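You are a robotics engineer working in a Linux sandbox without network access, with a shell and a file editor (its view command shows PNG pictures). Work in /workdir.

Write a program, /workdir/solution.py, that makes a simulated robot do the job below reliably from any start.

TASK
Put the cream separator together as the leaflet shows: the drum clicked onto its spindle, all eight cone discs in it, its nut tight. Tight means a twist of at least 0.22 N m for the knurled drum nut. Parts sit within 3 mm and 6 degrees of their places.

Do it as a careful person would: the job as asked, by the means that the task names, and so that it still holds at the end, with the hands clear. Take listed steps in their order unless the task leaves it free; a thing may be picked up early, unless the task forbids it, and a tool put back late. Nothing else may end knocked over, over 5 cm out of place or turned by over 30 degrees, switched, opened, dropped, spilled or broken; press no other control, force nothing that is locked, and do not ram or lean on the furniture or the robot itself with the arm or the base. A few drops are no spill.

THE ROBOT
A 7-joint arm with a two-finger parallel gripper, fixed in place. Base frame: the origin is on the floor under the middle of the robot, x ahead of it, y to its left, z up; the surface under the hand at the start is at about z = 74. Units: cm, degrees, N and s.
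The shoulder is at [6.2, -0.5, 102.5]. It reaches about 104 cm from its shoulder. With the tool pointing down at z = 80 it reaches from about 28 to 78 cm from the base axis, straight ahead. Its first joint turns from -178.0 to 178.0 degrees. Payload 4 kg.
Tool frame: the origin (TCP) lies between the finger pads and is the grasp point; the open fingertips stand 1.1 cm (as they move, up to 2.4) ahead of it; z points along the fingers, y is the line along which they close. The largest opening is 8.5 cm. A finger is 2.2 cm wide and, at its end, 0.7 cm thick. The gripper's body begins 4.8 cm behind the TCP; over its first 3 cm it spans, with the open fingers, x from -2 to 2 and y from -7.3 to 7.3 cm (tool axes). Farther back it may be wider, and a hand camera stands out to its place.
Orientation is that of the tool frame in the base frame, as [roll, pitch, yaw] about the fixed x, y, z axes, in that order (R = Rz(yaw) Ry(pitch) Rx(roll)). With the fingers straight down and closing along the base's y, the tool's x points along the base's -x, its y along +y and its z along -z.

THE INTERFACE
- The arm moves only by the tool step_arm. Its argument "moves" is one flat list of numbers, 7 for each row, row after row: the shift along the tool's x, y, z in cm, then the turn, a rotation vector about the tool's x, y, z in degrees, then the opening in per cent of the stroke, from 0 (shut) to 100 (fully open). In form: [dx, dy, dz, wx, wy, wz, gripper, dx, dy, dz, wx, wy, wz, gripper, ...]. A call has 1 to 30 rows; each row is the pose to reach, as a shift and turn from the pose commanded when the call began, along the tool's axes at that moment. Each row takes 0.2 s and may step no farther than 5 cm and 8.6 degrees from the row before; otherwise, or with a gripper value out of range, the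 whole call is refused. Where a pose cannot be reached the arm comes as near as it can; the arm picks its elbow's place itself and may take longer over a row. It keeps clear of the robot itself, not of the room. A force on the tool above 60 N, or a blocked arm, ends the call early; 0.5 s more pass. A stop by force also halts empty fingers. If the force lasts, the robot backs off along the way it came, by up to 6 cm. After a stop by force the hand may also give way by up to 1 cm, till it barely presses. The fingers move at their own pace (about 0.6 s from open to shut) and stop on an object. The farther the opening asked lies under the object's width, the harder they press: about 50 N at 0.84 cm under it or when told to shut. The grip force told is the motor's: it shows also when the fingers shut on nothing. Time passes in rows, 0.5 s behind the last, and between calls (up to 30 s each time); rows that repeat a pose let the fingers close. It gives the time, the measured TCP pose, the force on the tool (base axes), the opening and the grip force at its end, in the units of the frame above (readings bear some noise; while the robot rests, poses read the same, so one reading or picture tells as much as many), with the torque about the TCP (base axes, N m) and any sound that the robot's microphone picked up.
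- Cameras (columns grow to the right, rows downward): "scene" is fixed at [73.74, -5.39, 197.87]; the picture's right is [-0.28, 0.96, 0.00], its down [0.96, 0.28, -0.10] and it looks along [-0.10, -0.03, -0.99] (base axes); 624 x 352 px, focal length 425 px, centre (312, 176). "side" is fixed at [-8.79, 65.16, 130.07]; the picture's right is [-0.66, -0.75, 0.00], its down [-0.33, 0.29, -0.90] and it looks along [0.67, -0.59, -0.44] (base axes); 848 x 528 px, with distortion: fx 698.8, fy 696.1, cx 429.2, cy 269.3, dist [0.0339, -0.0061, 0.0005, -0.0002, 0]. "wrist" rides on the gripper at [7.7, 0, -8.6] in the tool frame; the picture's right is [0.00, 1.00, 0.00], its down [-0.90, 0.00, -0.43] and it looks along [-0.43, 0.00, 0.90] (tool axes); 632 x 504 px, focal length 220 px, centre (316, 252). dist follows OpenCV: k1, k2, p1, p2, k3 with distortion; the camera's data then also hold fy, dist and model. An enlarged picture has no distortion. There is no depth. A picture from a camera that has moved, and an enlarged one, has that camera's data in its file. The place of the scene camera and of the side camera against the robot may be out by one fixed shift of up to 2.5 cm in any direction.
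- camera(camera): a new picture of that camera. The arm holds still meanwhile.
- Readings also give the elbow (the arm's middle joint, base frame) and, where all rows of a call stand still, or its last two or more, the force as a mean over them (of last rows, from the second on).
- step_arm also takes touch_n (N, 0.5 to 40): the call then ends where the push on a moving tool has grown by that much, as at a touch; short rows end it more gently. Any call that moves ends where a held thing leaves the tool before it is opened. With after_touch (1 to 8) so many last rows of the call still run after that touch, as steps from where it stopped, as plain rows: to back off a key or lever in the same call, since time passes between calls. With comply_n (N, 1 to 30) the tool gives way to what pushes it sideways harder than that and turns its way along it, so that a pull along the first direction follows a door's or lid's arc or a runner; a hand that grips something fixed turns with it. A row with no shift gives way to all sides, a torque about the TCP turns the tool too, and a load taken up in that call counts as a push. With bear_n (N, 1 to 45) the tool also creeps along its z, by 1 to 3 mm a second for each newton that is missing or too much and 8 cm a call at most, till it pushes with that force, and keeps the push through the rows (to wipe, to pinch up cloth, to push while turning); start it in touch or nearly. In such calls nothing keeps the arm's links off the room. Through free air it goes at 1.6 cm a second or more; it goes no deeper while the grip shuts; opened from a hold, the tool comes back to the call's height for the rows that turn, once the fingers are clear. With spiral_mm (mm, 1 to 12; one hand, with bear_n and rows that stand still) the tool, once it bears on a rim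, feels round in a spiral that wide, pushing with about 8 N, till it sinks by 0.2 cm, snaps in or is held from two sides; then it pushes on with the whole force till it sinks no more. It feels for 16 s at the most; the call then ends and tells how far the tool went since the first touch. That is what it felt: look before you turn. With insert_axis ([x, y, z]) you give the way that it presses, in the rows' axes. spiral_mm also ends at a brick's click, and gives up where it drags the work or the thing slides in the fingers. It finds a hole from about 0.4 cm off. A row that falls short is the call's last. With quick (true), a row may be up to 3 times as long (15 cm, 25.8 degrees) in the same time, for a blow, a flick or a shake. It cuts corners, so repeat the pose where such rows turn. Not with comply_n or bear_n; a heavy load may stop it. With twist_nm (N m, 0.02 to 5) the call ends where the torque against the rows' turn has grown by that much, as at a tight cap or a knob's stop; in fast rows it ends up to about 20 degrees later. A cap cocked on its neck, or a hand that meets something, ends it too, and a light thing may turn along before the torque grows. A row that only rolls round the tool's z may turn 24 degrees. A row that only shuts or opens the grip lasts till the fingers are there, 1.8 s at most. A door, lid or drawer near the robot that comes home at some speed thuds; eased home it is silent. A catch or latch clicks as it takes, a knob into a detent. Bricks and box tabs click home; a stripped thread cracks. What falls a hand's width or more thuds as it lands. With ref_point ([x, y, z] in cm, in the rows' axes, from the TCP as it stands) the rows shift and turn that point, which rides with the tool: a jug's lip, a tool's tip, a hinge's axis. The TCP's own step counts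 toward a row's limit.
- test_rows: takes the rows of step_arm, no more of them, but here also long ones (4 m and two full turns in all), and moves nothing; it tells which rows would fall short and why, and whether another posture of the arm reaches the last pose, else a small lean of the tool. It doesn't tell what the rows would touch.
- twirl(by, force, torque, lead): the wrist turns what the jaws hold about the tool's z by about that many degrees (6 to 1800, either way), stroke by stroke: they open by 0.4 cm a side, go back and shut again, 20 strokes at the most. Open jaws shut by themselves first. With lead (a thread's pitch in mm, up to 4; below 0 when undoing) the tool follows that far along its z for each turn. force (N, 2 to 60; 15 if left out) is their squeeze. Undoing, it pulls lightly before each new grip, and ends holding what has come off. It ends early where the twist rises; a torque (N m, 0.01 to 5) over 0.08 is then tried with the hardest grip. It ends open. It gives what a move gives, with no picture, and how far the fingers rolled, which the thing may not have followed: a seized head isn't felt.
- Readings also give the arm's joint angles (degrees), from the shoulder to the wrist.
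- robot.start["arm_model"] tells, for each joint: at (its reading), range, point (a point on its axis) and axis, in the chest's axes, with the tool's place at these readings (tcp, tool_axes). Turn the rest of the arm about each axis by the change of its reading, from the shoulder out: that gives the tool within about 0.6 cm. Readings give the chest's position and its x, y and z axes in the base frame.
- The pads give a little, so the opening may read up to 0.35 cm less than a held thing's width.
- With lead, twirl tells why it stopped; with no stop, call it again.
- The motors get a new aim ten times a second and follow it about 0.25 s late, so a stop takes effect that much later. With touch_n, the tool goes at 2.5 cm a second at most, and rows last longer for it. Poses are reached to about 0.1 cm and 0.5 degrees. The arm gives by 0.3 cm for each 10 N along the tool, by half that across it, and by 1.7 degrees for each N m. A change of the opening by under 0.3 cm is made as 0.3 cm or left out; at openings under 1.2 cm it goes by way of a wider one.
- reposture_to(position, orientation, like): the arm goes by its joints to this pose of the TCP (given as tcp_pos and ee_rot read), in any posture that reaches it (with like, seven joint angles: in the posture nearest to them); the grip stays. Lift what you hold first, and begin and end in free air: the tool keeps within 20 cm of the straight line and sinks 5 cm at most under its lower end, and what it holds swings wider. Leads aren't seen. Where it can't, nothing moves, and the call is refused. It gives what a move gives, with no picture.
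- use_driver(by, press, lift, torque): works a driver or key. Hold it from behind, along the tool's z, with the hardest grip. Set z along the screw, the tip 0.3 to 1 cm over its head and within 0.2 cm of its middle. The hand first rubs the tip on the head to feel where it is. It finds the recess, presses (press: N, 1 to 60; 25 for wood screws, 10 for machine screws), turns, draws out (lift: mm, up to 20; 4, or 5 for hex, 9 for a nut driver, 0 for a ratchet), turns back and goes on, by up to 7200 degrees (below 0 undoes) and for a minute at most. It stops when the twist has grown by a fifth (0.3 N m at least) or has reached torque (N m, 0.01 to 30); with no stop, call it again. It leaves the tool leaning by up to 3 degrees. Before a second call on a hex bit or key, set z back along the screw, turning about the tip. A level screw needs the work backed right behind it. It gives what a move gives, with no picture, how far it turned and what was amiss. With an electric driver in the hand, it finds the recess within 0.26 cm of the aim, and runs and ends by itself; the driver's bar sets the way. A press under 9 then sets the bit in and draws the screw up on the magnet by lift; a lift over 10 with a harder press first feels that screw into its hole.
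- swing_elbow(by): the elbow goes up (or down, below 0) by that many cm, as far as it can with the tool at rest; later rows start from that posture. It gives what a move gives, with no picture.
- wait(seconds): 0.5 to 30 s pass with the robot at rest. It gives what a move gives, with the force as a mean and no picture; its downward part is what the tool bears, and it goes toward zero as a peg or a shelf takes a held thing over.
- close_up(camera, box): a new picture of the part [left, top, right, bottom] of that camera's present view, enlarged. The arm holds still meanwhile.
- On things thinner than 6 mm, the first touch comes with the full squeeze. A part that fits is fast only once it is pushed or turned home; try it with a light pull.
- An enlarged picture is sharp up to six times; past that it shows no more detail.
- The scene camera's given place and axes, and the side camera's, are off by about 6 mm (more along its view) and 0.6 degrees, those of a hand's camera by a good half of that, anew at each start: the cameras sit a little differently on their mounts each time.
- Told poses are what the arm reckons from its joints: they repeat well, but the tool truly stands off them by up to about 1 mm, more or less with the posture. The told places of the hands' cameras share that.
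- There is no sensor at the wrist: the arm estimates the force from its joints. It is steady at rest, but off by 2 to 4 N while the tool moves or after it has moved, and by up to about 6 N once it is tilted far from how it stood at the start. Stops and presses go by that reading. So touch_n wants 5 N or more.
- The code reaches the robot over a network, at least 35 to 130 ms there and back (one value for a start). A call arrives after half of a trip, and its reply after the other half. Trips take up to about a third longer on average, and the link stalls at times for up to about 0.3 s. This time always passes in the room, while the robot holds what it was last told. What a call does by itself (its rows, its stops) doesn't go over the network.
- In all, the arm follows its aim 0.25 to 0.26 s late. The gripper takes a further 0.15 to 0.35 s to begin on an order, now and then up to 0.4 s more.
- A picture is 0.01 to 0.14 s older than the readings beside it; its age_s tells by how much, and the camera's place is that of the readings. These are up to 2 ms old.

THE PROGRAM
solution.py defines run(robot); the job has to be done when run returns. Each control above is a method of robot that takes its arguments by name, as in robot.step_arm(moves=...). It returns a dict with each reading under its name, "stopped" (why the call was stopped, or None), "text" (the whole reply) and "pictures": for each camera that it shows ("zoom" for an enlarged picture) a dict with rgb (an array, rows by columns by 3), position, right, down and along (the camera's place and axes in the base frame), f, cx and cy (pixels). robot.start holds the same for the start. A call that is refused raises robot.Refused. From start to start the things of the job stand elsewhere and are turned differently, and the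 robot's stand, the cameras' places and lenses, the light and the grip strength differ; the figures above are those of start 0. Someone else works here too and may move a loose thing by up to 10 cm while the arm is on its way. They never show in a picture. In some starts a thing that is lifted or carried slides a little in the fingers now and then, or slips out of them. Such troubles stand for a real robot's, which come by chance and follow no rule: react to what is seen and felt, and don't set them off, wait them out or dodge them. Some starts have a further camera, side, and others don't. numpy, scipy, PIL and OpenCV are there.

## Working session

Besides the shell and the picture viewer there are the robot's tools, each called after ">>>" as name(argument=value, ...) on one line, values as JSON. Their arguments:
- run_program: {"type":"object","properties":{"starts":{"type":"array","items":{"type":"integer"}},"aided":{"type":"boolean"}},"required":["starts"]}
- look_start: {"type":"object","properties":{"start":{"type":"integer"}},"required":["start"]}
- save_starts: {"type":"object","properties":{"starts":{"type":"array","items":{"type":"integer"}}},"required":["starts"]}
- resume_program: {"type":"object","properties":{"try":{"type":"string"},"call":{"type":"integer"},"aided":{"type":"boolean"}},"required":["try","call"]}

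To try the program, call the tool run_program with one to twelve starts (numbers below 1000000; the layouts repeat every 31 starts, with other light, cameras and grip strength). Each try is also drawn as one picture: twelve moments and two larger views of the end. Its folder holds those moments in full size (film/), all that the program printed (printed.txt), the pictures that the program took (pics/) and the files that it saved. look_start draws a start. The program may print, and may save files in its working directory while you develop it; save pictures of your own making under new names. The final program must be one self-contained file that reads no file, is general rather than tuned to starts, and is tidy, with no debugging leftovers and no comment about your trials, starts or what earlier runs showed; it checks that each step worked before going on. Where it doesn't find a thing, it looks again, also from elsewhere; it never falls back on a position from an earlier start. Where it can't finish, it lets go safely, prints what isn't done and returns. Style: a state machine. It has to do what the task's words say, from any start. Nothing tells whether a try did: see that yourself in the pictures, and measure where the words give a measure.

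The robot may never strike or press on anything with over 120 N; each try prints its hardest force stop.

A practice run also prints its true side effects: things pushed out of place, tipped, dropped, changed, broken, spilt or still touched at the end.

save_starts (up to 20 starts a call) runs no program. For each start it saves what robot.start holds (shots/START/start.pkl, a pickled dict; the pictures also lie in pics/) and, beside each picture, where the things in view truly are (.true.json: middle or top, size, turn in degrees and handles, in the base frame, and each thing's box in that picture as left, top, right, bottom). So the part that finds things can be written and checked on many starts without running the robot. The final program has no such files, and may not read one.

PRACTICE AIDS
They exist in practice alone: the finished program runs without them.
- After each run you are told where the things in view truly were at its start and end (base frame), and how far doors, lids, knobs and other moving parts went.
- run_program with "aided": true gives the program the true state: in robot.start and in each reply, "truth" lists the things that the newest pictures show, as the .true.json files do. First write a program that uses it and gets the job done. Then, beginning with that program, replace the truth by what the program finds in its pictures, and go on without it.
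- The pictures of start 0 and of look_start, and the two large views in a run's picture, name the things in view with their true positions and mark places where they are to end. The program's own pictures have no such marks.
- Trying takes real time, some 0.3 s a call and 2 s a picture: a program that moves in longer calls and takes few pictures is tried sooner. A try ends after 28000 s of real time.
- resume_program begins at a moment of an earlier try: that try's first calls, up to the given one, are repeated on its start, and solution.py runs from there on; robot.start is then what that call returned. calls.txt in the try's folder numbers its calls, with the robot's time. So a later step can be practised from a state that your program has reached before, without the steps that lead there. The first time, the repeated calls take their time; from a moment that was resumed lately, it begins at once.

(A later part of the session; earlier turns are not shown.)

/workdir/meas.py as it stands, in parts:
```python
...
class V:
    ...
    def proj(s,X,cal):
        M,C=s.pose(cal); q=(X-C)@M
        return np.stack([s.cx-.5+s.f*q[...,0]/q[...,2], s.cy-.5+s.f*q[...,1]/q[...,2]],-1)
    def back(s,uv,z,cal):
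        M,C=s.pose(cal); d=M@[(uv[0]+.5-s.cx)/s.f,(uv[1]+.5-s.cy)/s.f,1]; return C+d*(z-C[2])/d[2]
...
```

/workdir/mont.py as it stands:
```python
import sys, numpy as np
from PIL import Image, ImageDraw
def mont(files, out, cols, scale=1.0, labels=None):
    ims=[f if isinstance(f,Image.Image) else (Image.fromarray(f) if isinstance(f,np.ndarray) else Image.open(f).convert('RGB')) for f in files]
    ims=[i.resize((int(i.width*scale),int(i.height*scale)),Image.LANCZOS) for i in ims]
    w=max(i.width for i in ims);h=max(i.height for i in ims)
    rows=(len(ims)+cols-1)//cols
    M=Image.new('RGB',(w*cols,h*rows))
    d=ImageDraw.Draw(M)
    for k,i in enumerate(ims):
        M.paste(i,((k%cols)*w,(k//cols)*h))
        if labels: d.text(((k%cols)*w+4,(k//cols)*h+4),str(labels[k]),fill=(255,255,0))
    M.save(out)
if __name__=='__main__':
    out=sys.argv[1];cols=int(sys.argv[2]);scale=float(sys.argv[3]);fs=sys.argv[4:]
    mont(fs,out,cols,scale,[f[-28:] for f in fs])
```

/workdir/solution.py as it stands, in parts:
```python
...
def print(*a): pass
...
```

>>> run_program(starts=[2,3,4,5,6,7,8,9,10,11,12,13])

```text
start 2: the program ran to its end; ended at 14 s after 9 calls; force stops 0; side effects: none; picture: runs/007_start2/film.png
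truly, at the start (base frame, cm): rubber ring middle [64.5, 28.0, 76.0], turned -86.0 degrees; cone disc middle [46.7, 37.2, 77.1], turned -86.0 degrees; cone disc middle [47.4, 28.7, 77.1], turned -86.0 degrees; cone disc middle [48.0, 20.3, 77.1], turned -86.0 degrees; cone disc middle [48.7, 11.8, 77.1], turned -86.0 degrees; cone disc middle [55.2, 37.9, 77.1], turned -86.0 degrees; cone disc middle [55.8, 29.4, 77.1], turned -86.0 degrees; cone disc middle [56.5, 20.9, 77.1], turned -86.0 degrees; cone disc middle [57.1, 12.4, 77.1], turned -86.0 degrees; necked disc middle [63.7, 38.5, 77.8], turned -86.0 degrees; drum hood middle [51.5, -25.6, 78.4], turned -105.0 degrees; milk spout middle [68.3, -20.5, 78.2], turned -89.0 degrees; cream spout middle [80.9, -37.4, 75.8], turned 80.0 degrees; float chamber middle [53.2, -39.3, 75.9], turned -90.0 degrees; float middle [76.0, 17.4, 75.1], turned -18.0 degrees; milk tank middle [60.3, -56.6, 78.2], turned -95.0 degrees
truly, at the end (base frame, cm): rubber ring middle [64.5, 28.0, 76.0], turned -86.0 degrees; cone disc middle [46.7, 37.2, 77.1], turned -86.0 degrees; cone disc middle [47.4, 28.7, 77.1], turned -86.0 degrees; cone disc middle [48.0, 20.3, 77.1], turned -86.0 degrees; cone disc middle [48.7, 11.8, 77.1], turned -86.0 degrees; cone disc middle [55.2, 37.9, 77.1], turned -86.0 degrees; cone disc middle [55.8, 29.4, 77.1], turned -86.0 degrees; cone disc middle [56.5, 20.9, 77.1], turned -86.0 degrees; cone disc middle [57.1, 12.4, 77.1], turned -86.0 degrees; necked disc middle [63.7, 38.5, 77.8], turned -86.0 degrees; drum hood middle [51.5, -25.6, 78.4], turned -105.0 degrees; milk spout middle [68.3, -20.5, 78.2], turned -89.0 degrees; cream spout middle [80.9, -37.4, 75.8], turned 80.0 degrees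; float chamber middle [53.2, -39.3, 75.9], turned -90.0 degrees; float middle [76.0, 17.4, 75.1], turned -18.0 degrees; milk tank middle [60.3, -56.6, 78.2], turned -95.0 degrees

start 3: the program ran to its end; ended at 15 s after 9 calls; force stops 0; side effects: none; picture: runs/007_start3/film.png
truly, at the start (base frame, cm): rubber ring middle [54.3, 44.5, 76.0], turned -87.0 degrees; cone disc middle [36.8, 54.2, 77.1], turned -87.0 degrees; cone disc middle [37.2, 45.7, 77.1], turned -87.0 degrees; cone disc middle [37.7, 37.2, 77.1], turned -87.0 degrees; cone disc middle [38.1, 28.8, 77.1], turned -87.0 degrees; cone disc middle [45.3, 54.7, 77.1], turned -87.0 degrees; cone disc middle [45.7, 46.2, 77.1], turned -87.0 degrees; cone disc middle [46.2, 37.7, 77.1], turned -87.0 degrees; cone disc middle [46.6, 29.2, 77.1], turned -87.0 degrees; necked disc middle [53.8, 55.1, 77.8], turned -87.0 degrees; drum hood middle [44.0, -6.8, 78.4], turned 168.0 degrees; milk spout middle [68.7, -1.0, 78.2], turned 70.0 degrees; cream spout middle [67.6, -21.2, 75.8], turned 70.0 degrees; float chamber middle [43.8, -20.7, 75.9], turned -76.0 degrees; float middle [70.1, 38.1, 75.1], turned 167.0 degrees; milk tank middle [53.1, -43.2, 78.2], turned -80.0 degrees
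truly, at the end (base frame, cm): rubber ring middle [54.3, 44.5, 76.0], turned -87.0 degrees; cone disc middle [36.8, 54.2, 77.1], turned -87.0 degrees; cone disc middle [37.2, 45.7, 77.1], turned -87.0 degrees; cone disc middle [37.7, 37.2, 77.1], turned -87.0 degrees; cone disc middle [38.1, 28.8, 77.1], turned -87.0 degrees; cone disc middle [45.3, 54.7, 77.1], turned -87.0 degrees; cone disc middle [45.7, 46.2, 77.1], turned -87.0 degrees; cone disc middle [46.2, 37.7, 77.1], turned -87.0 degrees; cone disc middle [46.6, 29.2, 77.1], turned -87.0 degrees; necked disc middle [53.8, 55.1, 77.8], turned -87.0 degrees; drum hood middle [44.0, -6.8, 78.4], turned 168.0 degrees; milk spout middle [68.7, -1.0, 78.2], turned 70.0 degrees; cream spout middle [67.6, -21.2, 75.8], turned 70.0 degrees; float chamber middle [43.8, -20.7, 75.9], turned -76.0 degrees; float middle [70.1, 38.1, 75.1], turned 167.0 degrees; milk tank middle [53.1, -43.2, 78.2], turned -80.0 degrees

start 4: the program ran to its end; ended at 14 s after 9 calls; force stops 0; side effects: none; picture: runs/007_start4/film.png
truly, at the start (base frame, cm): rubber ring middle [49.2, 34.9, 76.0], turned -90.0 degrees; cone disc middle [32.1, 45.5, 77.1], turned -90.0 degrees; cone disc middle [32.2, 37.0, 77.1], turned -90.0 degrees; cone disc middle [32.2, 28.5, 77.1], turned -90.0 degrees; cone disc middle [32.2, 20.0, 77.1], turned -90.0 degrees; cone disc middle [40.6, 45.5, 77.1], turned -90.0 degrees; cone disc middle [40.7, 37.0, 77.1], turned -90.0 degrees; cone disc middle [40.7, 28.5, 77.1], turned -90.0 degrees; cone disc middle [40.7, 20.0, 77.1], turned -90.0 degrees; necked disc middle [49.1, 45.5, 77.8], turned -90.0 degrees; drum hood middle [35.0, -19.2, 78.4], turned -24.0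 degrees; milk spout middle [65.1, -5.9, 78.2], turned -129.0 degrees; cream spout middle [60.6, -29.7, 75.8], turned -104.0 degrees; float chamber middle [40.4, -32.0, 75.9], turned -90.0 degrees; float middle [61.6, 28.1, 75.1], turned 83.0 degrees; milk tank middle [42.5, -50.7, 78.2], turned -88.0 degrees
truly, at the end (base frame, cm): rubber ring middle [49.2, 34.9, 76.0], turned -90.0 degrees; cone disc middle [32.1, 45.5, 77.1], turned -90.0 degrees; cone disc middle [32.2, 37.0, 77.1], turned -90.0 degrees; cone disc middle [32.2, 28.5, 77.1], turned -90.0 degrees; cone disc middle [32.2, 20.0, 77.1], turned -90.0 degrees; cone disc middle [40.6, 45.5, 77.1], turned -90.0 degrees; cone disc middle [40.7, 37.0, 77.1], turned -90.0 degrees; cone disc middle [40.7, 28.5, 77.1], turned -90.0 degrees; cone disc middle [40.7, 20.0, 77.1], turned -90.0 degrees; necked disc middle [49.1, 45.5, 77.8], turned -90.0 degrees; drum hood middle [35.0, -19.2, 78.4], turned -24.0 degrees; milk spout middle [65.1, -5.9, 78.2], turned -129.0 degrees; cream spout middle [60.6, -29.7, 75.8], turned -104.0 degrees; float chamber middle [40.4, -32.0, 75.9], turned -90.0 degrees; float middle [61.6, 28.1, 75.1], turned 83.0 degrees; milk tank middle [42.5, -50.7, 78.2], turned -88.0 degrees

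start 5: the program ran to its end; ended at 15 s after 9 calls; force stops 0; side effects: none; picture: runs/007_start5/film.png
truly, at the start (base frame, cm): rubber ring middle [58.0, 33.6, 76.0], turned -94.0 degrees; cone disc middle [41.7, 45.2, 77.1], turned -94.0 degrees; cone disc middle [41.1, 36.7, 77.1], turned -94.0 degrees; cone disc middle [40.6, 28.2, 77.1], turned -94.0 degrees; cone disc middle [40.1, 19.7, 77.1], turned -94.0 degrees; cone disc middle [50.1, 44.7, 77.1], turned -94.0 degrees; cone disc middle [49.6, 36.2, 77.1], turned -94.0 degrees; cone disc middle [49.1, 27.7, 77.1], turned -94.0 degrees; cone disc middle [48.6, 19.2, 77.1], turned -94.0 degrees; necked disc middle [58.6, 44.1, 77.8], turned -94.0 degrees; drum hood middle [41.4, -19.1, 78.4], turned -90.0 degrees; milk spout middle [68.5, -12.8, 78.2], turned -115.0 degrees; cream spout middle [72.9, -34.3, 75.8], turned 67.0 degrees; float chamber middle [44.8, -32.9, 75.9], turned -77.0 degrees; float middle [68.8, 11.9, 75.1], turned 0.0 degrees; milk tank middle [50.6, -53.3, 78.2], turned 172.0 degrees
truly, at the end (base frame, cm): rubber ring middle [58.0, 33.6, 76.0], turned -94.0 degrees; cone disc middle [41.7, 45.2, 77.1], turned -94.0 degrees; cone disc middle [41.1, 36.7, 77.1], turned -94.0 degrees; cone disc middle [40.6, 28.2, 77.1], turned -94.0 degrees; cone disc middle [40.1, 19.7, 77.1], turned -94.0 degrees; cone disc middle [50.1, 44.7, 77.1], turned -94.0 degrees; cone disc middle [49.6, 36.2, 77.1], turned -94.0 degrees; cone disc middle [49.1, 27.7, 77.1], turned -94.0 degrees; cone disc middle [48.6, 19.2, 77.1], turned -94.0 degrees; necked disc middle [58.6, 44.1, 77.8], turned -94.0 degrees; drum hood middle [41.4, -19.1, 78.4], turned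 -90.0 degrees; milk spout middle [68.5, -12.8, 78.2], turned -115.0 degrees; cream spout middle [72.9, -34.3, 75.8], turned 67.0 degrees; float chamber middle [44.8, -32.9, 75.9], turned -77.0 degrees; float middle [68.8, 11.9, 75.1], turned 0.0 degrees; milk tank middle [50.6, -53.3, 78.2], turned 172.0 degrees

start 6: the program ran to its end; ended at 20 s after 9 calls; force stops 0; side effects: none; picture: runs/007_start6/film.png
truly, at the start (base frame, cm): rubber ring middle [57.2, 39.8, 76.0], turned -92.0 degrees; cone disc middle [40.5, 50.8, 77.1], turned -92.0 degrees; cone disc middle [40.3, 42.3, 77.1], turned -92.0 degrees; cone disc middle [40.0, 33.8, 77.1], turned -92.0 degrees; cone disc middle [39.8, 25.3, 77.1], turned -92.0 degrees; cone disc middle [49.0, 50.5, 77.1], turned -92.0 degrees; cone disc middle [48.8, 42.0, 77.1], turned -92.0 degrees; cone disc middle [48.5, 33.5, 77.1], turned -92.0 degrees; cone disc middle [48.3, 25.0, 77.1], turned -92.0 degrees; necked disc middle [57.5, 50.3, 77.8], turned -92.0 degrees; drum hood middle [37.9, -12.0, 78.4], turned -151.0 degrees; milk spout middle [68.7, -0.7, 78.2], turned 156.0 degrees; cream spout middle [60.6, -28.9, 75.8], turned 87.0 degrees; float chamber middle [40.1, -29.1, 75.9], turned -67.0 degrees; float middle [69.0, 17.7, 75.1], turned 36.0 degrees; milk tank middle [51.2, -48.7, 78.2], turned 6.0 degrees
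truly, at the end (base frame, cm): rubber ring middle [57.2, 39.8, 76.0], turned -92.0 degrees; cone disc middle [40.5, 50.8, 77.1], turned -92.0 degrees; cone disc middle [40.3, 42.3, 77.1], turned -92.0 degrees; cone disc middle [40.0, 33.8, 77.1], turned -92.0 degrees; cone disc middle [39.8, 25.3, 77.1], turned -92.0 degrees; cone disc middle [49.0, 50.5, 77.1], turned -92.0 degrees; cone disc middle [48.8, 42.0, 77.1], turned -92.0 degrees; cone disc middle [48.5, 33.5, 77.1], turned -92.0 degrees; cone disc middle [48.3, 25.0, 77.1], turned -92.0 degrees; necked disc middle [57.5, 50.3, 77.8], turned -92.0 degrees; drum hood middle [37.9, -12.0, 78.4], turned -151.0 degrees; milk spout middle [68.7, -0.7, 78.2], turned 156.0 degrees; cream spout middle [60.6, -28.9, 75.8], turned 87.0 degrees; float chamber middle [40.1, -29.1, 75.9], turned -67.0 degrees; float middle [69.0, 17.7, 75.1], turned 36.0 degrees; milk tank middle [51.2, -48.7, 78.2], turned 6.0 degrees

start 7: the program ran to its end; ended at 16 s after 9 calls; force stops 0; side effects: none; picture: runs/007_start7/film.png
truly, at the start (base frame, cm): rubber ring middle [55.8, 36.0, 76.0], turned -84.0 degrees; cone disc middle [37.8, 44.6, 77.1], turned -84.0 degrees; cone disc middle [38.7, 36.2, 77.1], turned -84.0 degrees; cone disc middle [39.6, 27.7, 77.1], turned -84.0 degrees; cone disc middle [40.5, 19.3, 77.1], turned -84.0 degrees; cone disc middle [46.2, 45.6, 77.1], turned -84.0 degrees; cone disc middle [47.2, 37.1, 77.1], turned -84.0 degrees; cone disc middle [48.1, 28.7, 77.1], turned -84.0 degrees; cone disc middle [49.0, 20.2, 77.1], turned -84.0 degrees; necked disc middle [54.7, 46.5, 77.8], turned -84.0 degrees; drum hood middle [37.6, -19.4, 78.4], turned 49.0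 degrees; milk spout middle [74.3, -1.4, 78.2], turned 15.0 degrees; cream spout middle [74.5, -24.7, 75.8], turned 68.0 degrees; float chamber middle [40.5, -41.8, 75.9], turned 172.0 degrees; float middle [59.6, 58.5, 75.1], turned -59.0 degrees; milk tank middle [59.0, -48.5, 78.2], turned 177.0 degrees
truly, at the end (base frame, cm): rubber ring middle [55.8, 36.0, 76.0], turned -84.0 degrees; cone disc middle [37.8, 44.6, 77.1], turned -84.0 degrees; cone disc middle [38.7, 36.2, 77.1], turned -84.0 degrees; cone disc middle [39.6, 27.7, 77.1], turned -84.0 degrees; cone disc middle [40.5, 19.3, 77.1], turned -84.0 degrees; cone disc middle [46.2, 45.6, 77.1], turned -84.0 degrees; cone disc middle [47.2, 37.1, 77.1], turned -84.0 degrees; cone disc middle [48.1, 28.7, 77.1], turned -84.0 degrees; cone disc middle [49.0, 20.2, 77.1], turned -84.0 degrees; necked disc middle [54.7, 46.5, 77.8], turned -84.0 degrees; drum hood middle [37.6, -19.4, 78.4], turned 49.0 degrees; milk spout middle [74.3, -1.4, 78.2], turned 15.0 degrees; cream spout middle [74.5, -24.7, 75.8], turned 68.0 degrees; float chamber middle [40.5, -41.8, 75.9], turned 172.0 degrees; float middle [59.6, 58.5, 75.1], turned -59.0 degrees; milk tank middle [59.0, -48.5, 78.2], turned 177.0 degrees

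start 8: the program ran to its end; ended at 15 s after 9 calls; force stops 0; side effects: none; picture: runs/007_start8/film.png
truly, at the start (base frame, cm): rubber ring middle [58.5, 31.5, 76.0], turned -84.0 degrees; cone disc middle [40.5, 40.2, 77.1], turned -84.0 degrees; cone disc middle [41.4, 31.7, 77.1], turned -84.0 degrees; cone disc middle [42.3, 23.3, 77.1], turned -84.0 degrees; cone disc middle [43.2, 14.8, 77.1], turned -84.0 degrees; cone disc middle [48.9, 41.1, 77.1], turned -84.0 degrees; cone disc middle [49.8, 32.6, 77.1], turned -84.0 degrees; cone disc middle [50.7, 24.2, 77.1], turned -84.0 degrees; cone disc middle [51.7, 15.7, 77.1], turned -84.0 degrees; necked disc middle [57.4, 42.0, 77.8], turned -84.0 degrees; drum hood middle [49.2, -17.7, 78.4], turned -105.0 degrees; milk spout middle [77.0, -3.8, 78.2], turned 23.0 degrees; cream spout middle [68.6, -26.9, 75.8], turned -134.0 degrees; float chamber middle [44.1, -31.8, 75.9], turned -80.0 degrees; float middle [71.5, 15.8, 75.1], turned 8.0 degrees; milk tank middle [49.1, -50.8, 78.2], turned -91.0 degrees
truly, at the end (base frame, cm): rubber ring middle [58.5, 31.5, 76.0], turned -84.0 degrees; cone disc middle [40.5, 40.2, 77.1], turned -84.0 degrees; cone disc middle [41.4, 31.7, 77.1], turned -84.0 degrees; cone disc middle [42.3, 23.3, 77.1], turned -84.0 degrees; cone disc middle [43.2, 14.8, 77.1], turned -84.0 degrees; cone disc middle [48.9, 41.1, 77.1], turned -84.0 degrees; cone disc middle [49.8, 32.6, 77.1], turned -84.0 degrees; cone disc middle [50.7, 24.2, 77.1], turned -84.0 degrees; cone disc middle [51.7, 15.7, 77.1], turned -84.0 degrees; necked disc middle [57.4, 42.0, 77.8], turned -84.0 degrees; drum hood middle [49.2, -17.7, 78.4], turned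 -105.0 degrees; milk spout middle [77.0, -3.8, 78.2], turned 23.0 degrees; cream spout middle [68.6, -26.9, 75.8], turned -134.0 degrees; float chamber middle [44.1, -31.8, 75.9], turned -80.0 degrees; float middle [71.5, 15.8, 75.1], turned 8.0 degrees; milk tank middle [49.1, -50.8, 78.2], turned -91.0 degrees

start 9: the program ran to its end; ended at 17 s after 9 calls; force stops 0; side effects: none; picture: runs/007_start9/film.png
truly, at the start (base frame, cm): rubber ring middle [65.3, 35.3, 76.0], turned -100.0 degrees; cone disc middle [50.4, 48.7, 77.1], turned -100.0 degrees; cone disc middle [48.9, 40.3, 77.1], turned -100.0 degrees; cone disc middle [47.4, 31.9, 77.1], turned -100.0 degrees; cone disc middle [45.9, 23.6, 77.1], turned -100.0 degrees; cone disc middle [58.8, 47.2, 77.1], turned -100.0 degrees; cone disc middle [57.3, 38.8, 77.1], turned -100.0 degrees; cone disc middle [55.8, 30.4, 77.1], turned -100.0 degrees; cone disc middle [54.3, 22.1, 77.1], turned -100.0 degrees; necked disc middle [67.1, 45.7, 77.8], turned -100.0 degrees; drum hood middle [47.1, -16.8, 78.4], turned -161.0 degrees; milk spout middle [69.1, -9.9, 78.2], turned 162.0 degrees; cream spout middle [69.1, -30.8, 75.8], turned 75.0 degrees; float chamber middle [40.7, -32.8, 75.9], turned 9.0 degrees; float middle [70.9, 11.4, 75.1], turned 97.0 degrees; milk tank middle [55.8, -54.1, 78.2], turned -106.0 degrees
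truly, at the end (base frame, cm): rubber ring middle [65.3, 35.3, 76.0], turned -100.0 degrees; cone disc middle [50.4, 48.7, 77.1], turned -100.0 degrees; cone disc middle [48.9, 40.3, 77.1], turned -100.0 degrees; cone disc middle [47.4, 31.9, 77.1], turned -100.0 degrees; cone disc middle [45.9, 23.6, 77.1], turned -100.0 degrees; cone disc middle [58.8, 47.2, 77.1], turned -100.0 degrees; cone disc middle [57.3, 38.8, 77.1], turned -100.0 degrees; cone disc middle [55.8, 30.4, 77.1], turned -100.0 degrees; cone disc middle [54.3, 22.1, 77.1], turned -100.0 degrees; necked disc middle [67.1, 45.7, 77.8], turned -100.0 degrees; drum hood middle [47.1, -16.8, 78.4], turned -161.0 degrees; milk spout middle [69.1, -9.9, 78.2], turned 162.0 degrees; cream spout middle [69.1, -30.8, 75.8], turned 75.0 degrees; float chamber middle [40.7, -32.8, 75.9], turned 9.0 degrees; float middle [70.9, 11.4, 75.1], turned 97.0 degrees; milk tank middle [55.8, -54.1, 78.2], turned -106.0 degrees

start 10: the program ran to its end; ended at 14 s after 9 calls; force stops 0; side effects: none; picture: runs/007_start10/film.png
truly, at the start (base frame, cm): rubber ring middle [66.8, 39.7, 76.0], turned -80.0 degrees; cone disc middle [48.2, 47.2, 77.1], turned -80.0 degrees; cone disc middle [49.7, 38.8, 77.1], turned -80.0 degrees; cone disc middle [51.1, 30.5, 77.1], turned -80.0 degrees; cone disc middle [52.6, 22.1, 77.1], turned -80.0 degrees; cone disc middle [56.6, 48.7, 77.1], turned -80.0 degrees; cone disc middle [58.0, 40.3, 77.1], turned -80.0 degrees; cone disc middle [59.5, 31.9, 77.1], turned -80.0 degrees; cone disc middle [60.9, 23.5, 77.1], turned -80.0 degrees; necked disc middle [65.0, 50.1, 77.8], turned -80.0 degrees; drum hood middle [48.7, -15.3, 78.4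], turned -5.0 degrees; milk spout middle [74.9, -0.3, 78.2], turned -59.0 degrees; cream spout middle [74.8, -30.6, 75.8], turned 89.0 degrees; float chamber middle [49.8, -28.3, 75.9], turned -85.0 degrees; float middle [69.8, 19.7, 75.6], turned -176.0 degrees; milk tank middle [63.0, -49.2, 78.2], turned 76.0 degrees
truly, at the end (base frame, cm): rubber ring middle [66.8, 39.7, 76.0], turned -80.0 degrees; cone disc middle [48.2, 47.2, 77.1], turned -80.0 degrees; cone disc middle [49.7, 38.8, 77.1], turned -80.0 degrees; cone disc middle [51.1, 30.5, 77.1], turned -80.0 degrees; cone disc middle [52.6, 22.1, 77.1], turned -80.0 degrees; cone disc middle [56.6, 48.7, 77.1], turned -80.0 degrees; cone disc middle [58.0, 40.3, 77.1], turned -80.0 degrees; cone disc middle [59.5, 31.9, 77.1], turned -80.0 degrees; cone disc middle [60.9, 23.5, 77.1], turned -80.0 degrees; necked disc middle [65.0, 50.1, 77.8], turned -80.0 degrees; drum hood middle [48.7, -15.3, 78.4], turned -5.0 degrees; milk spout middle [74.9, -0.3, 78.2], turned -59.0 degrees; cream spout middle [74.8, -30.6, 75.8], turned 89.0 degrees; float chamber middle [49.8, -28.3, 75.9], turned -85.0 degrees; float middle [69.8, 19.7, 75.6], turned -176.0 degrees; milk tank middle [63.0, -49.2, 78.2], turned 76.0 degrees

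start 11: the program ran to its end; ended at 14 s after 9 calls; force stops 0; side effects: none; picture: runs/007_start11/film.png
truly, at the start (base frame, cm): rubber ring middle [58.5, 41.1, 76.0], turned -74.0 degrees; cone disc middle [39.3, 46.7, 77.1], turned -74.0 degrees; cone disc middle [41.6, 38.5, 77.1], turned -74.0 degrees; cone disc middle [43.9, 30.4, 77.1], turned -74.0 degrees; cone disc middle [46.1, 22.2, 77.1], turned -74.0 degrees; cone disc middle [47.5, 49.0, 77.1], turned -74.0 degrees; cone disc middle [49.8, 40.8, 77.1], turned -74.0 degrees; cone disc middle [52.1, 32.6, 77.1], turned -74.0 degrees; cone disc middle [54.3, 24.4, 77.1], turned -74.0 degrees; necked disc middle [55.7, 51.3, 77.8], turned -74.0 degrees; drum hood middle [34.3, -13.7, 78.4], turned -143.0 degrees; milk spout middle [60.7, -10.5, 78.2], turned -96.0 degrees; cream spout middle [68.4, -27.9, 75.8], turned -94.0 degrees; float chamber middle [34.0, -28.9, 75.9], turned -98.0 degrees; float middle [29.6, 52.7, 75.1], turned -148.0 degrees; milk tank middle [44.1, -47.4, 78.2], turned -92.0 degrees
truly, at the end (base frame, cm): rubber ring middle [58.5, 41.1, 76.0], turned -74.0 degrees; cone disc middle [39.3, 46.7, 77.1], turned -74.0 degrees; cone disc middle [41.6, 38.5, 77.1], turned -74.0 degrees; cone disc middle [43.9, 30.4, 77.1], turned -74.0 degrees; cone disc middle [46.1, 22.2, 77.1], turned -74.0 degrees; cone disc middle [47.5, 49.0, 77.1], turned -74.0 degrees; cone disc middle [49.8, 40.8, 77.1], turned -74.0 degrees; cone disc middle [52.1, 32.6, 77.1], turned -74.0 degrees; cone disc middle [54.3, 24.4, 77.1], turned -74.0 degrees; necked disc middle [55.7, 51.3, 77.8], turned -74.0 degrees; drum hood middle [34.3, -13.7, 78.4], turned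 -143.0 degrees; milk spout middle [60.7, -10.5, 78.2], turned -96.0 degrees; cream spout middle [68.4, -27.9, 75.8], turned -94.0 degrees; float chamber middle [34.0, -28.9, 75.9], turned -98.0 degrees; float middle [29.6, 52.7, 75.1], turned -148.0 degrees; milk tank middle [44.1, -47.4, 78.2], turned -92.0 degrees

start 12: the program ran to its end; ended at 15 s after 9 calls; force stops 0; side effects: none; picture: runs/007_start12/film.png
truly, at the start (base frame, cm): rubber ring middle [56.8, 37.4, 76.0], turned -82.0 degrees; cone disc middle [38.5, 45.5, 77.1], turned -82.0 degrees; cone disc middle [39.7, 37.1, 77.1], turned -82.0 degrees; cone disc middle [40.8, 28.6, 77.1], turned -82.0 degrees; cone disc middle [42.0, 20.2, 77.1], turned -82.0 degrees; cone disc middle [46.9, 46.7, 77.1], turned -82.0 degrees; cone disc middle [48.1, 38.2, 77.1], turned -82.0 degrees; cone disc middle [49.3, 29.8, 77.1], turned -82.0 degrees; cone disc middle [50.4, 21.4, 77.1], turned -82.0 degrees; necked disc middle [55.3, 47.8, 77.8], turned -82.0 degrees; drum hood middle [39.2, -12.4, 78.4], turned 153.0 degrees; milk spout middle [63.8, -5.6, 78.2], turned -117.0 degrees; cream spout middle [61.9, -25.4, 75.8], turned 81.0 degrees; float chamber middle [40.6, -30.9, 75.9], turned -106.0 degrees; float middle [45.5, 56.8, 75.1], turned -67.0 degrees; milk tank middle [58.3, -50.2, 78.2], turned 96.0 degrees
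truly, at the end (base frame, cm): rubber ring middle [56.8, 37.4, 76.0], turned -82.0 degrees; cone disc middle [38.5, 45.5, 77.1], turned -82.0 degrees; cone disc middle [39.7, 37.1, 77.1], turned -82.0 degrees; cone disc middle [40.8, 28.6, 77.1], turned -82.0 degrees; cone disc middle [42.0, 20.2, 77.1], turned -82.0 degrees; cone disc middle [46.9, 46.7, 77.1], turned -82.0 degrees; cone disc middle [48.1, 38.2, 77.1], turned -82.0 degrees; cone disc middle [49.3, 29.8, 77.1], turned -82.0 degrees; cone disc middle [50.4, 21.4, 77.1], turned -82.0 degrees; necked disc middle [55.3, 47.8, 77.8], turned -82.0 degrees; drum hood middle [39.2, -12.4, 78.4], turned 153.0 degrees; milk spout middle [63.8, -5.6, 78.2], turned -117.0 degrees; cream spout middle [61.9, -25.4, 75.8], turned 81.0 degrees; float chamber middle [40.6, -30.9, 75.9], turned -106.0 degrees; float middle [45.5, 56.8, 75.1], turned -67.0 degrees; milk tank middle [58.3, -50.2, 78.2], turned 96.0 degrees

start 13: the program ran to its end; ended at 15 s after 9 calls; force stops 0; side effects: none; picture: runs/007_start13/film.png
truly, at the start (base frame, cm): rubber ring middle [70.5, 22.2, 76.0], turned -87.0 degrees; cone disc middle [53.1, 32.0, 77.1], turned -87.0 degrees; cone disc middle [53.4, 23.5, 77.1], turned -87.0 degrees; cone disc middle [53.8, 15.0, 77.1], turned -87.0 degrees; cone disc middle [54.2, 6.5, 77.1], turned -87.0 degrees; cone disc middle [61.6, 32.4, 77.1], turned -87.0 degrees; cone disc middle [61.9, 23.9, 77.1], turned -87.0 degrees; cone disc middle [62.3, 15.4, 77.1], turned -87.0 degrees; cone disc middle [62.7, 6.9, 77.1], turned -87.0 degrees; necked disc middle [70.0, 32.8, 77.8], turned -87.0 degrees; drum hood middle [39.8, -29.2, 78.4], turned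 23.0 degrees; milk spout middle [71.1, -17.4, 78.2], turned -180.0 degrees; cream spout middle [62.8, -40.4, 75.8], turned 55.0 degrees; float chamber middle [40.6, -43.9, 75.9], turned -86.0 degrees; float middle [74.9, 13.8, 75.9], turned 2.0 degrees; milk tank middle [47.1, -61.9, 78.2], turned -95.0 degrees
truly, at the end (base frame, cm): rubber ring middle [70.5, 22.2, 76.0], turned -87.0 degrees; cone disc middle [53.1, 32.0, 77.1], turned -87.0 degrees; cone disc middle [53.4, 23.5, 77.1], turned -87.0 degrees; cone disc middle [53.8, 15.0, 77.1], turned -87.0 degrees; cone disc middle [54.2, 6.5, 77.1], turned -87.0 degrees; cone disc middle [61.6, 32.4, 77.1], turned -87.0 degrees; cone disc middle [61.9, 23.9, 77.1], turned -87.0 degrees; cone disc middle [62.3, 15.4, 77.1], turned -87.0 degrees; cone disc middle [62.7, 6.9, 77.1], turned -87.0 degrees; necked disc middle [70.0, 32.8, 77.8], turned -87.0 degrees; drum hood middle [39.8, -29.2, 78.4], turned 23.0 degrees; milk spout middle [71.1, -17.4, 78.2], turned -180.0 degrees; cream spout middle [62.8, -40.4, 75.8], turned 55.0 degrees; float chamber middle [40.6, -43.9, 75.9], turned -86.0 degrees; float middle [74.9, 13.8, 75.9], turned 2.0 degrees; milk tank middle [47.1, -61.9, 78.2], turned -95.0 degrees
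```

```bash
cd /workdir
python3 - <<'E'
from mont import mont
from PIL import Image
import glob
fs=[f'runs/007_start{i}/lf.png' for i in range(2,14)]
mont([Image.open(f).crop((0,0,632,430)) for f in fs],'v/a.png',4,0.7,list(range(2,14)))
E
```

```text
(no output)
```

View /workdir/v/a.png

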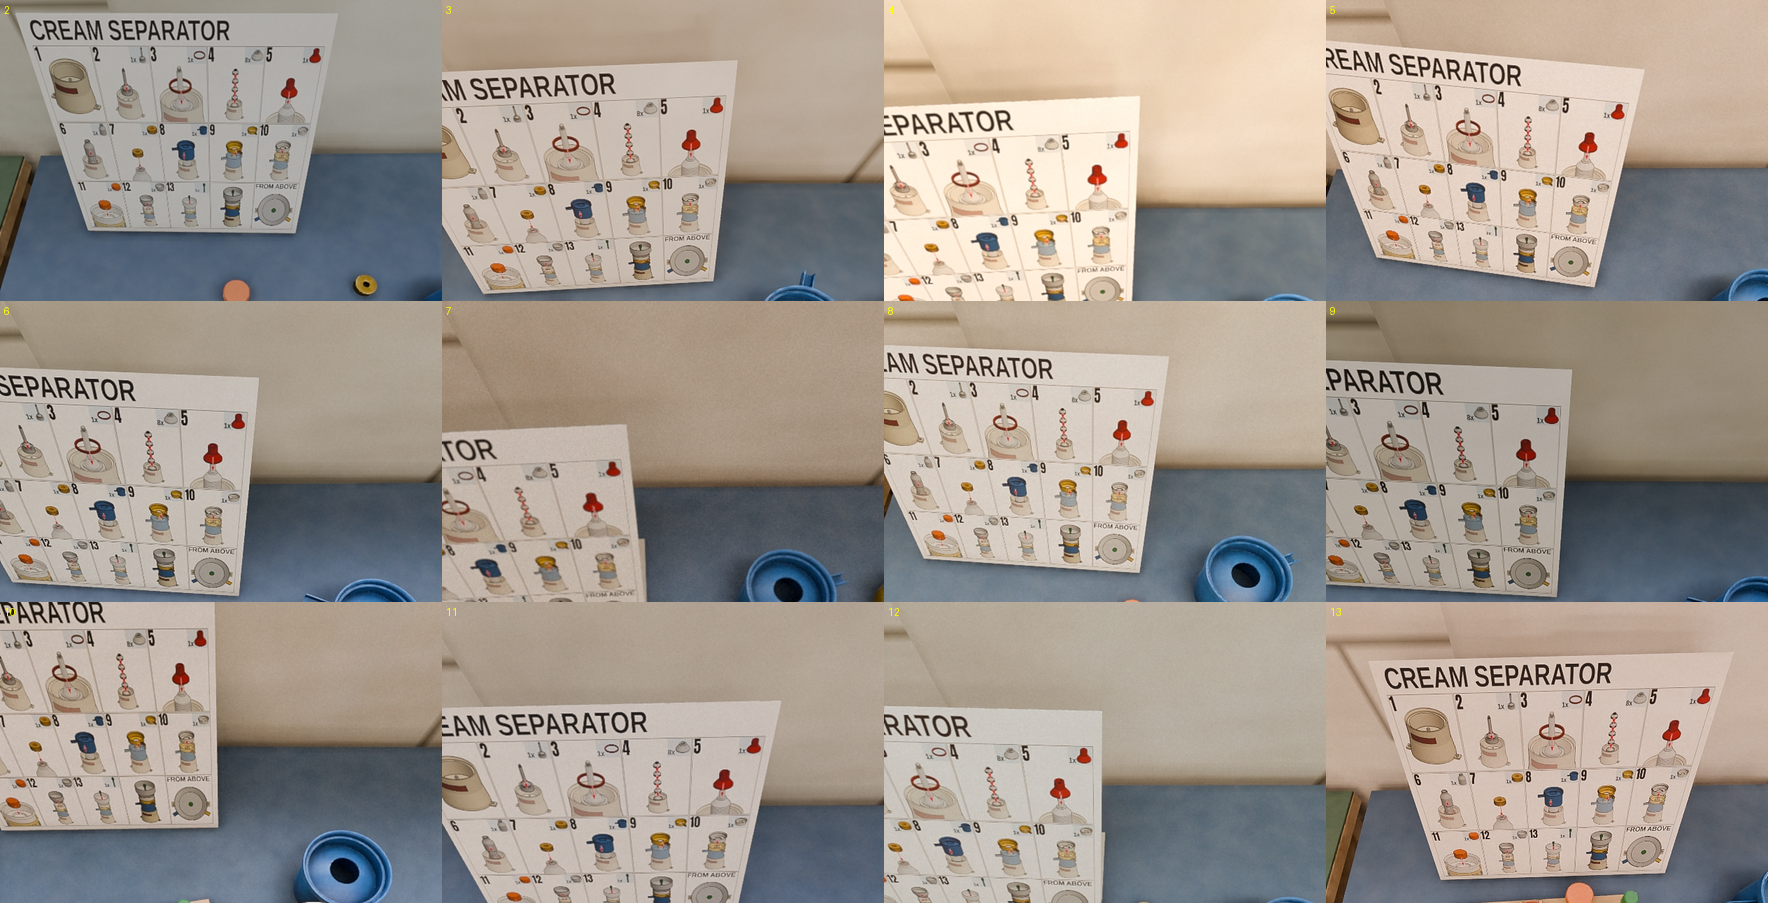

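```bash
cd /workdir; cat > m5.py <<'E'
from meas import *
im=np.array(Image.open('runs/002_start0/z_l9.png').convert('RGB'))
q=np.float32([[356,78],[631,15],[720,318],[452,397]])
K=np.array([[4314.2,0,1327.3],[0,4314.2,274.5],[0,0,1]])
# leaflet plane from the wrist view
v=V('runs/004_start0/leaf'); cal=np.load('cal0.npy')
bl=v.back((406,167),74.3,cal); br=v.back((195,147),74.3,cal); print(bl,br,np.linalg.norm(bl-br))
e=(br-bl)/np.linalg.norm(br-bl); n=np.cross([0,0,1],e)
s=least_squares(lambda x:np.r_[v.proj(bl+x[0]*n+[0,0,x[1]],cal)-(391,306),v.proj(br+x[0]*n+[0,0,x[1]],cal)-(193,300)],[10,25]); print('lean,height',s.x,s.fun)
up=s.x[0]*n+[0,0,s.x[1]]; up/=np.linalg.norm(up)
M=np.array([[-0.6628,-0.7488,0.],[-0.3329,0.2947,-0.8957],[0.6707,-0.5937,-0.4446]]);C=np.array([-8.79,65.16,130.07])
g=np.arange(0,42,.02);h=np.arange(14,-3,-.02)
X=bl+g[None,:,None]*e+h[:,None,None]*up; p=(X-C)@M.T@K.T; uv=(p[...,:2]/p[...,2:]).astype(np.float32)
o=cv2.remap(im,uv[...,0],uv[...,1],cv2.INTER_CUBIC)[:,1350:]
Image.fromarray(o).save('v/a.png')
hsv=cv2.cvtColor(o,cv2.COLOR_RGB2HSV).astype(int)
def cen(m):
    k,l,st,c=cv2.connectedComponentsWithStats(cv2.morphologyEx(m.astype(np.uint8),cv2.MORPH_CLOSE,np.ones((5,5)))); return [(np.round(c[i],1),st[i,4]) for i in range(1,k) if 60<st[i,4]<5000]
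print('green',cen((hsv[...,0]>40)&(hsv[...,0]<85)&(hsv[...,1]>70)))
print('blue',cen((hsv[...,0]>90)&(hsv[...,0]<115)&(hsv[...,1]>130)))
print('yel',cen((hsv[...,0]>14)&(hsv[...,0]<30)&(hsv[...,1]>190)))
E
python3 m5.py
```

```text
[84.99813303 48.46468035 74.3       ] [80.30841153  6.35307736 74.3       ] 42.37193167965934
lean,height [15.28967403 26.05666829] [ 0.79518352  0.21299436  0.75529867 -0.11462108]
green [(array([102.5, 239.7]), np.int32(828)), (array([504.1, 400.9]), np.int32(1257))]
blue [(array([ 17.4, 394.6]), np.int32(185)), (array([120.8, 431.5]), np.int32(4944)), (array([348.3, 490.8]), np.int32(1372))]
yel [(array([ 32., 333.]), np.int32(72)), (array([111.8, 377. ]), np.int32(4394)), (array([658.5, 489.9]), np.int32(1523))]
```

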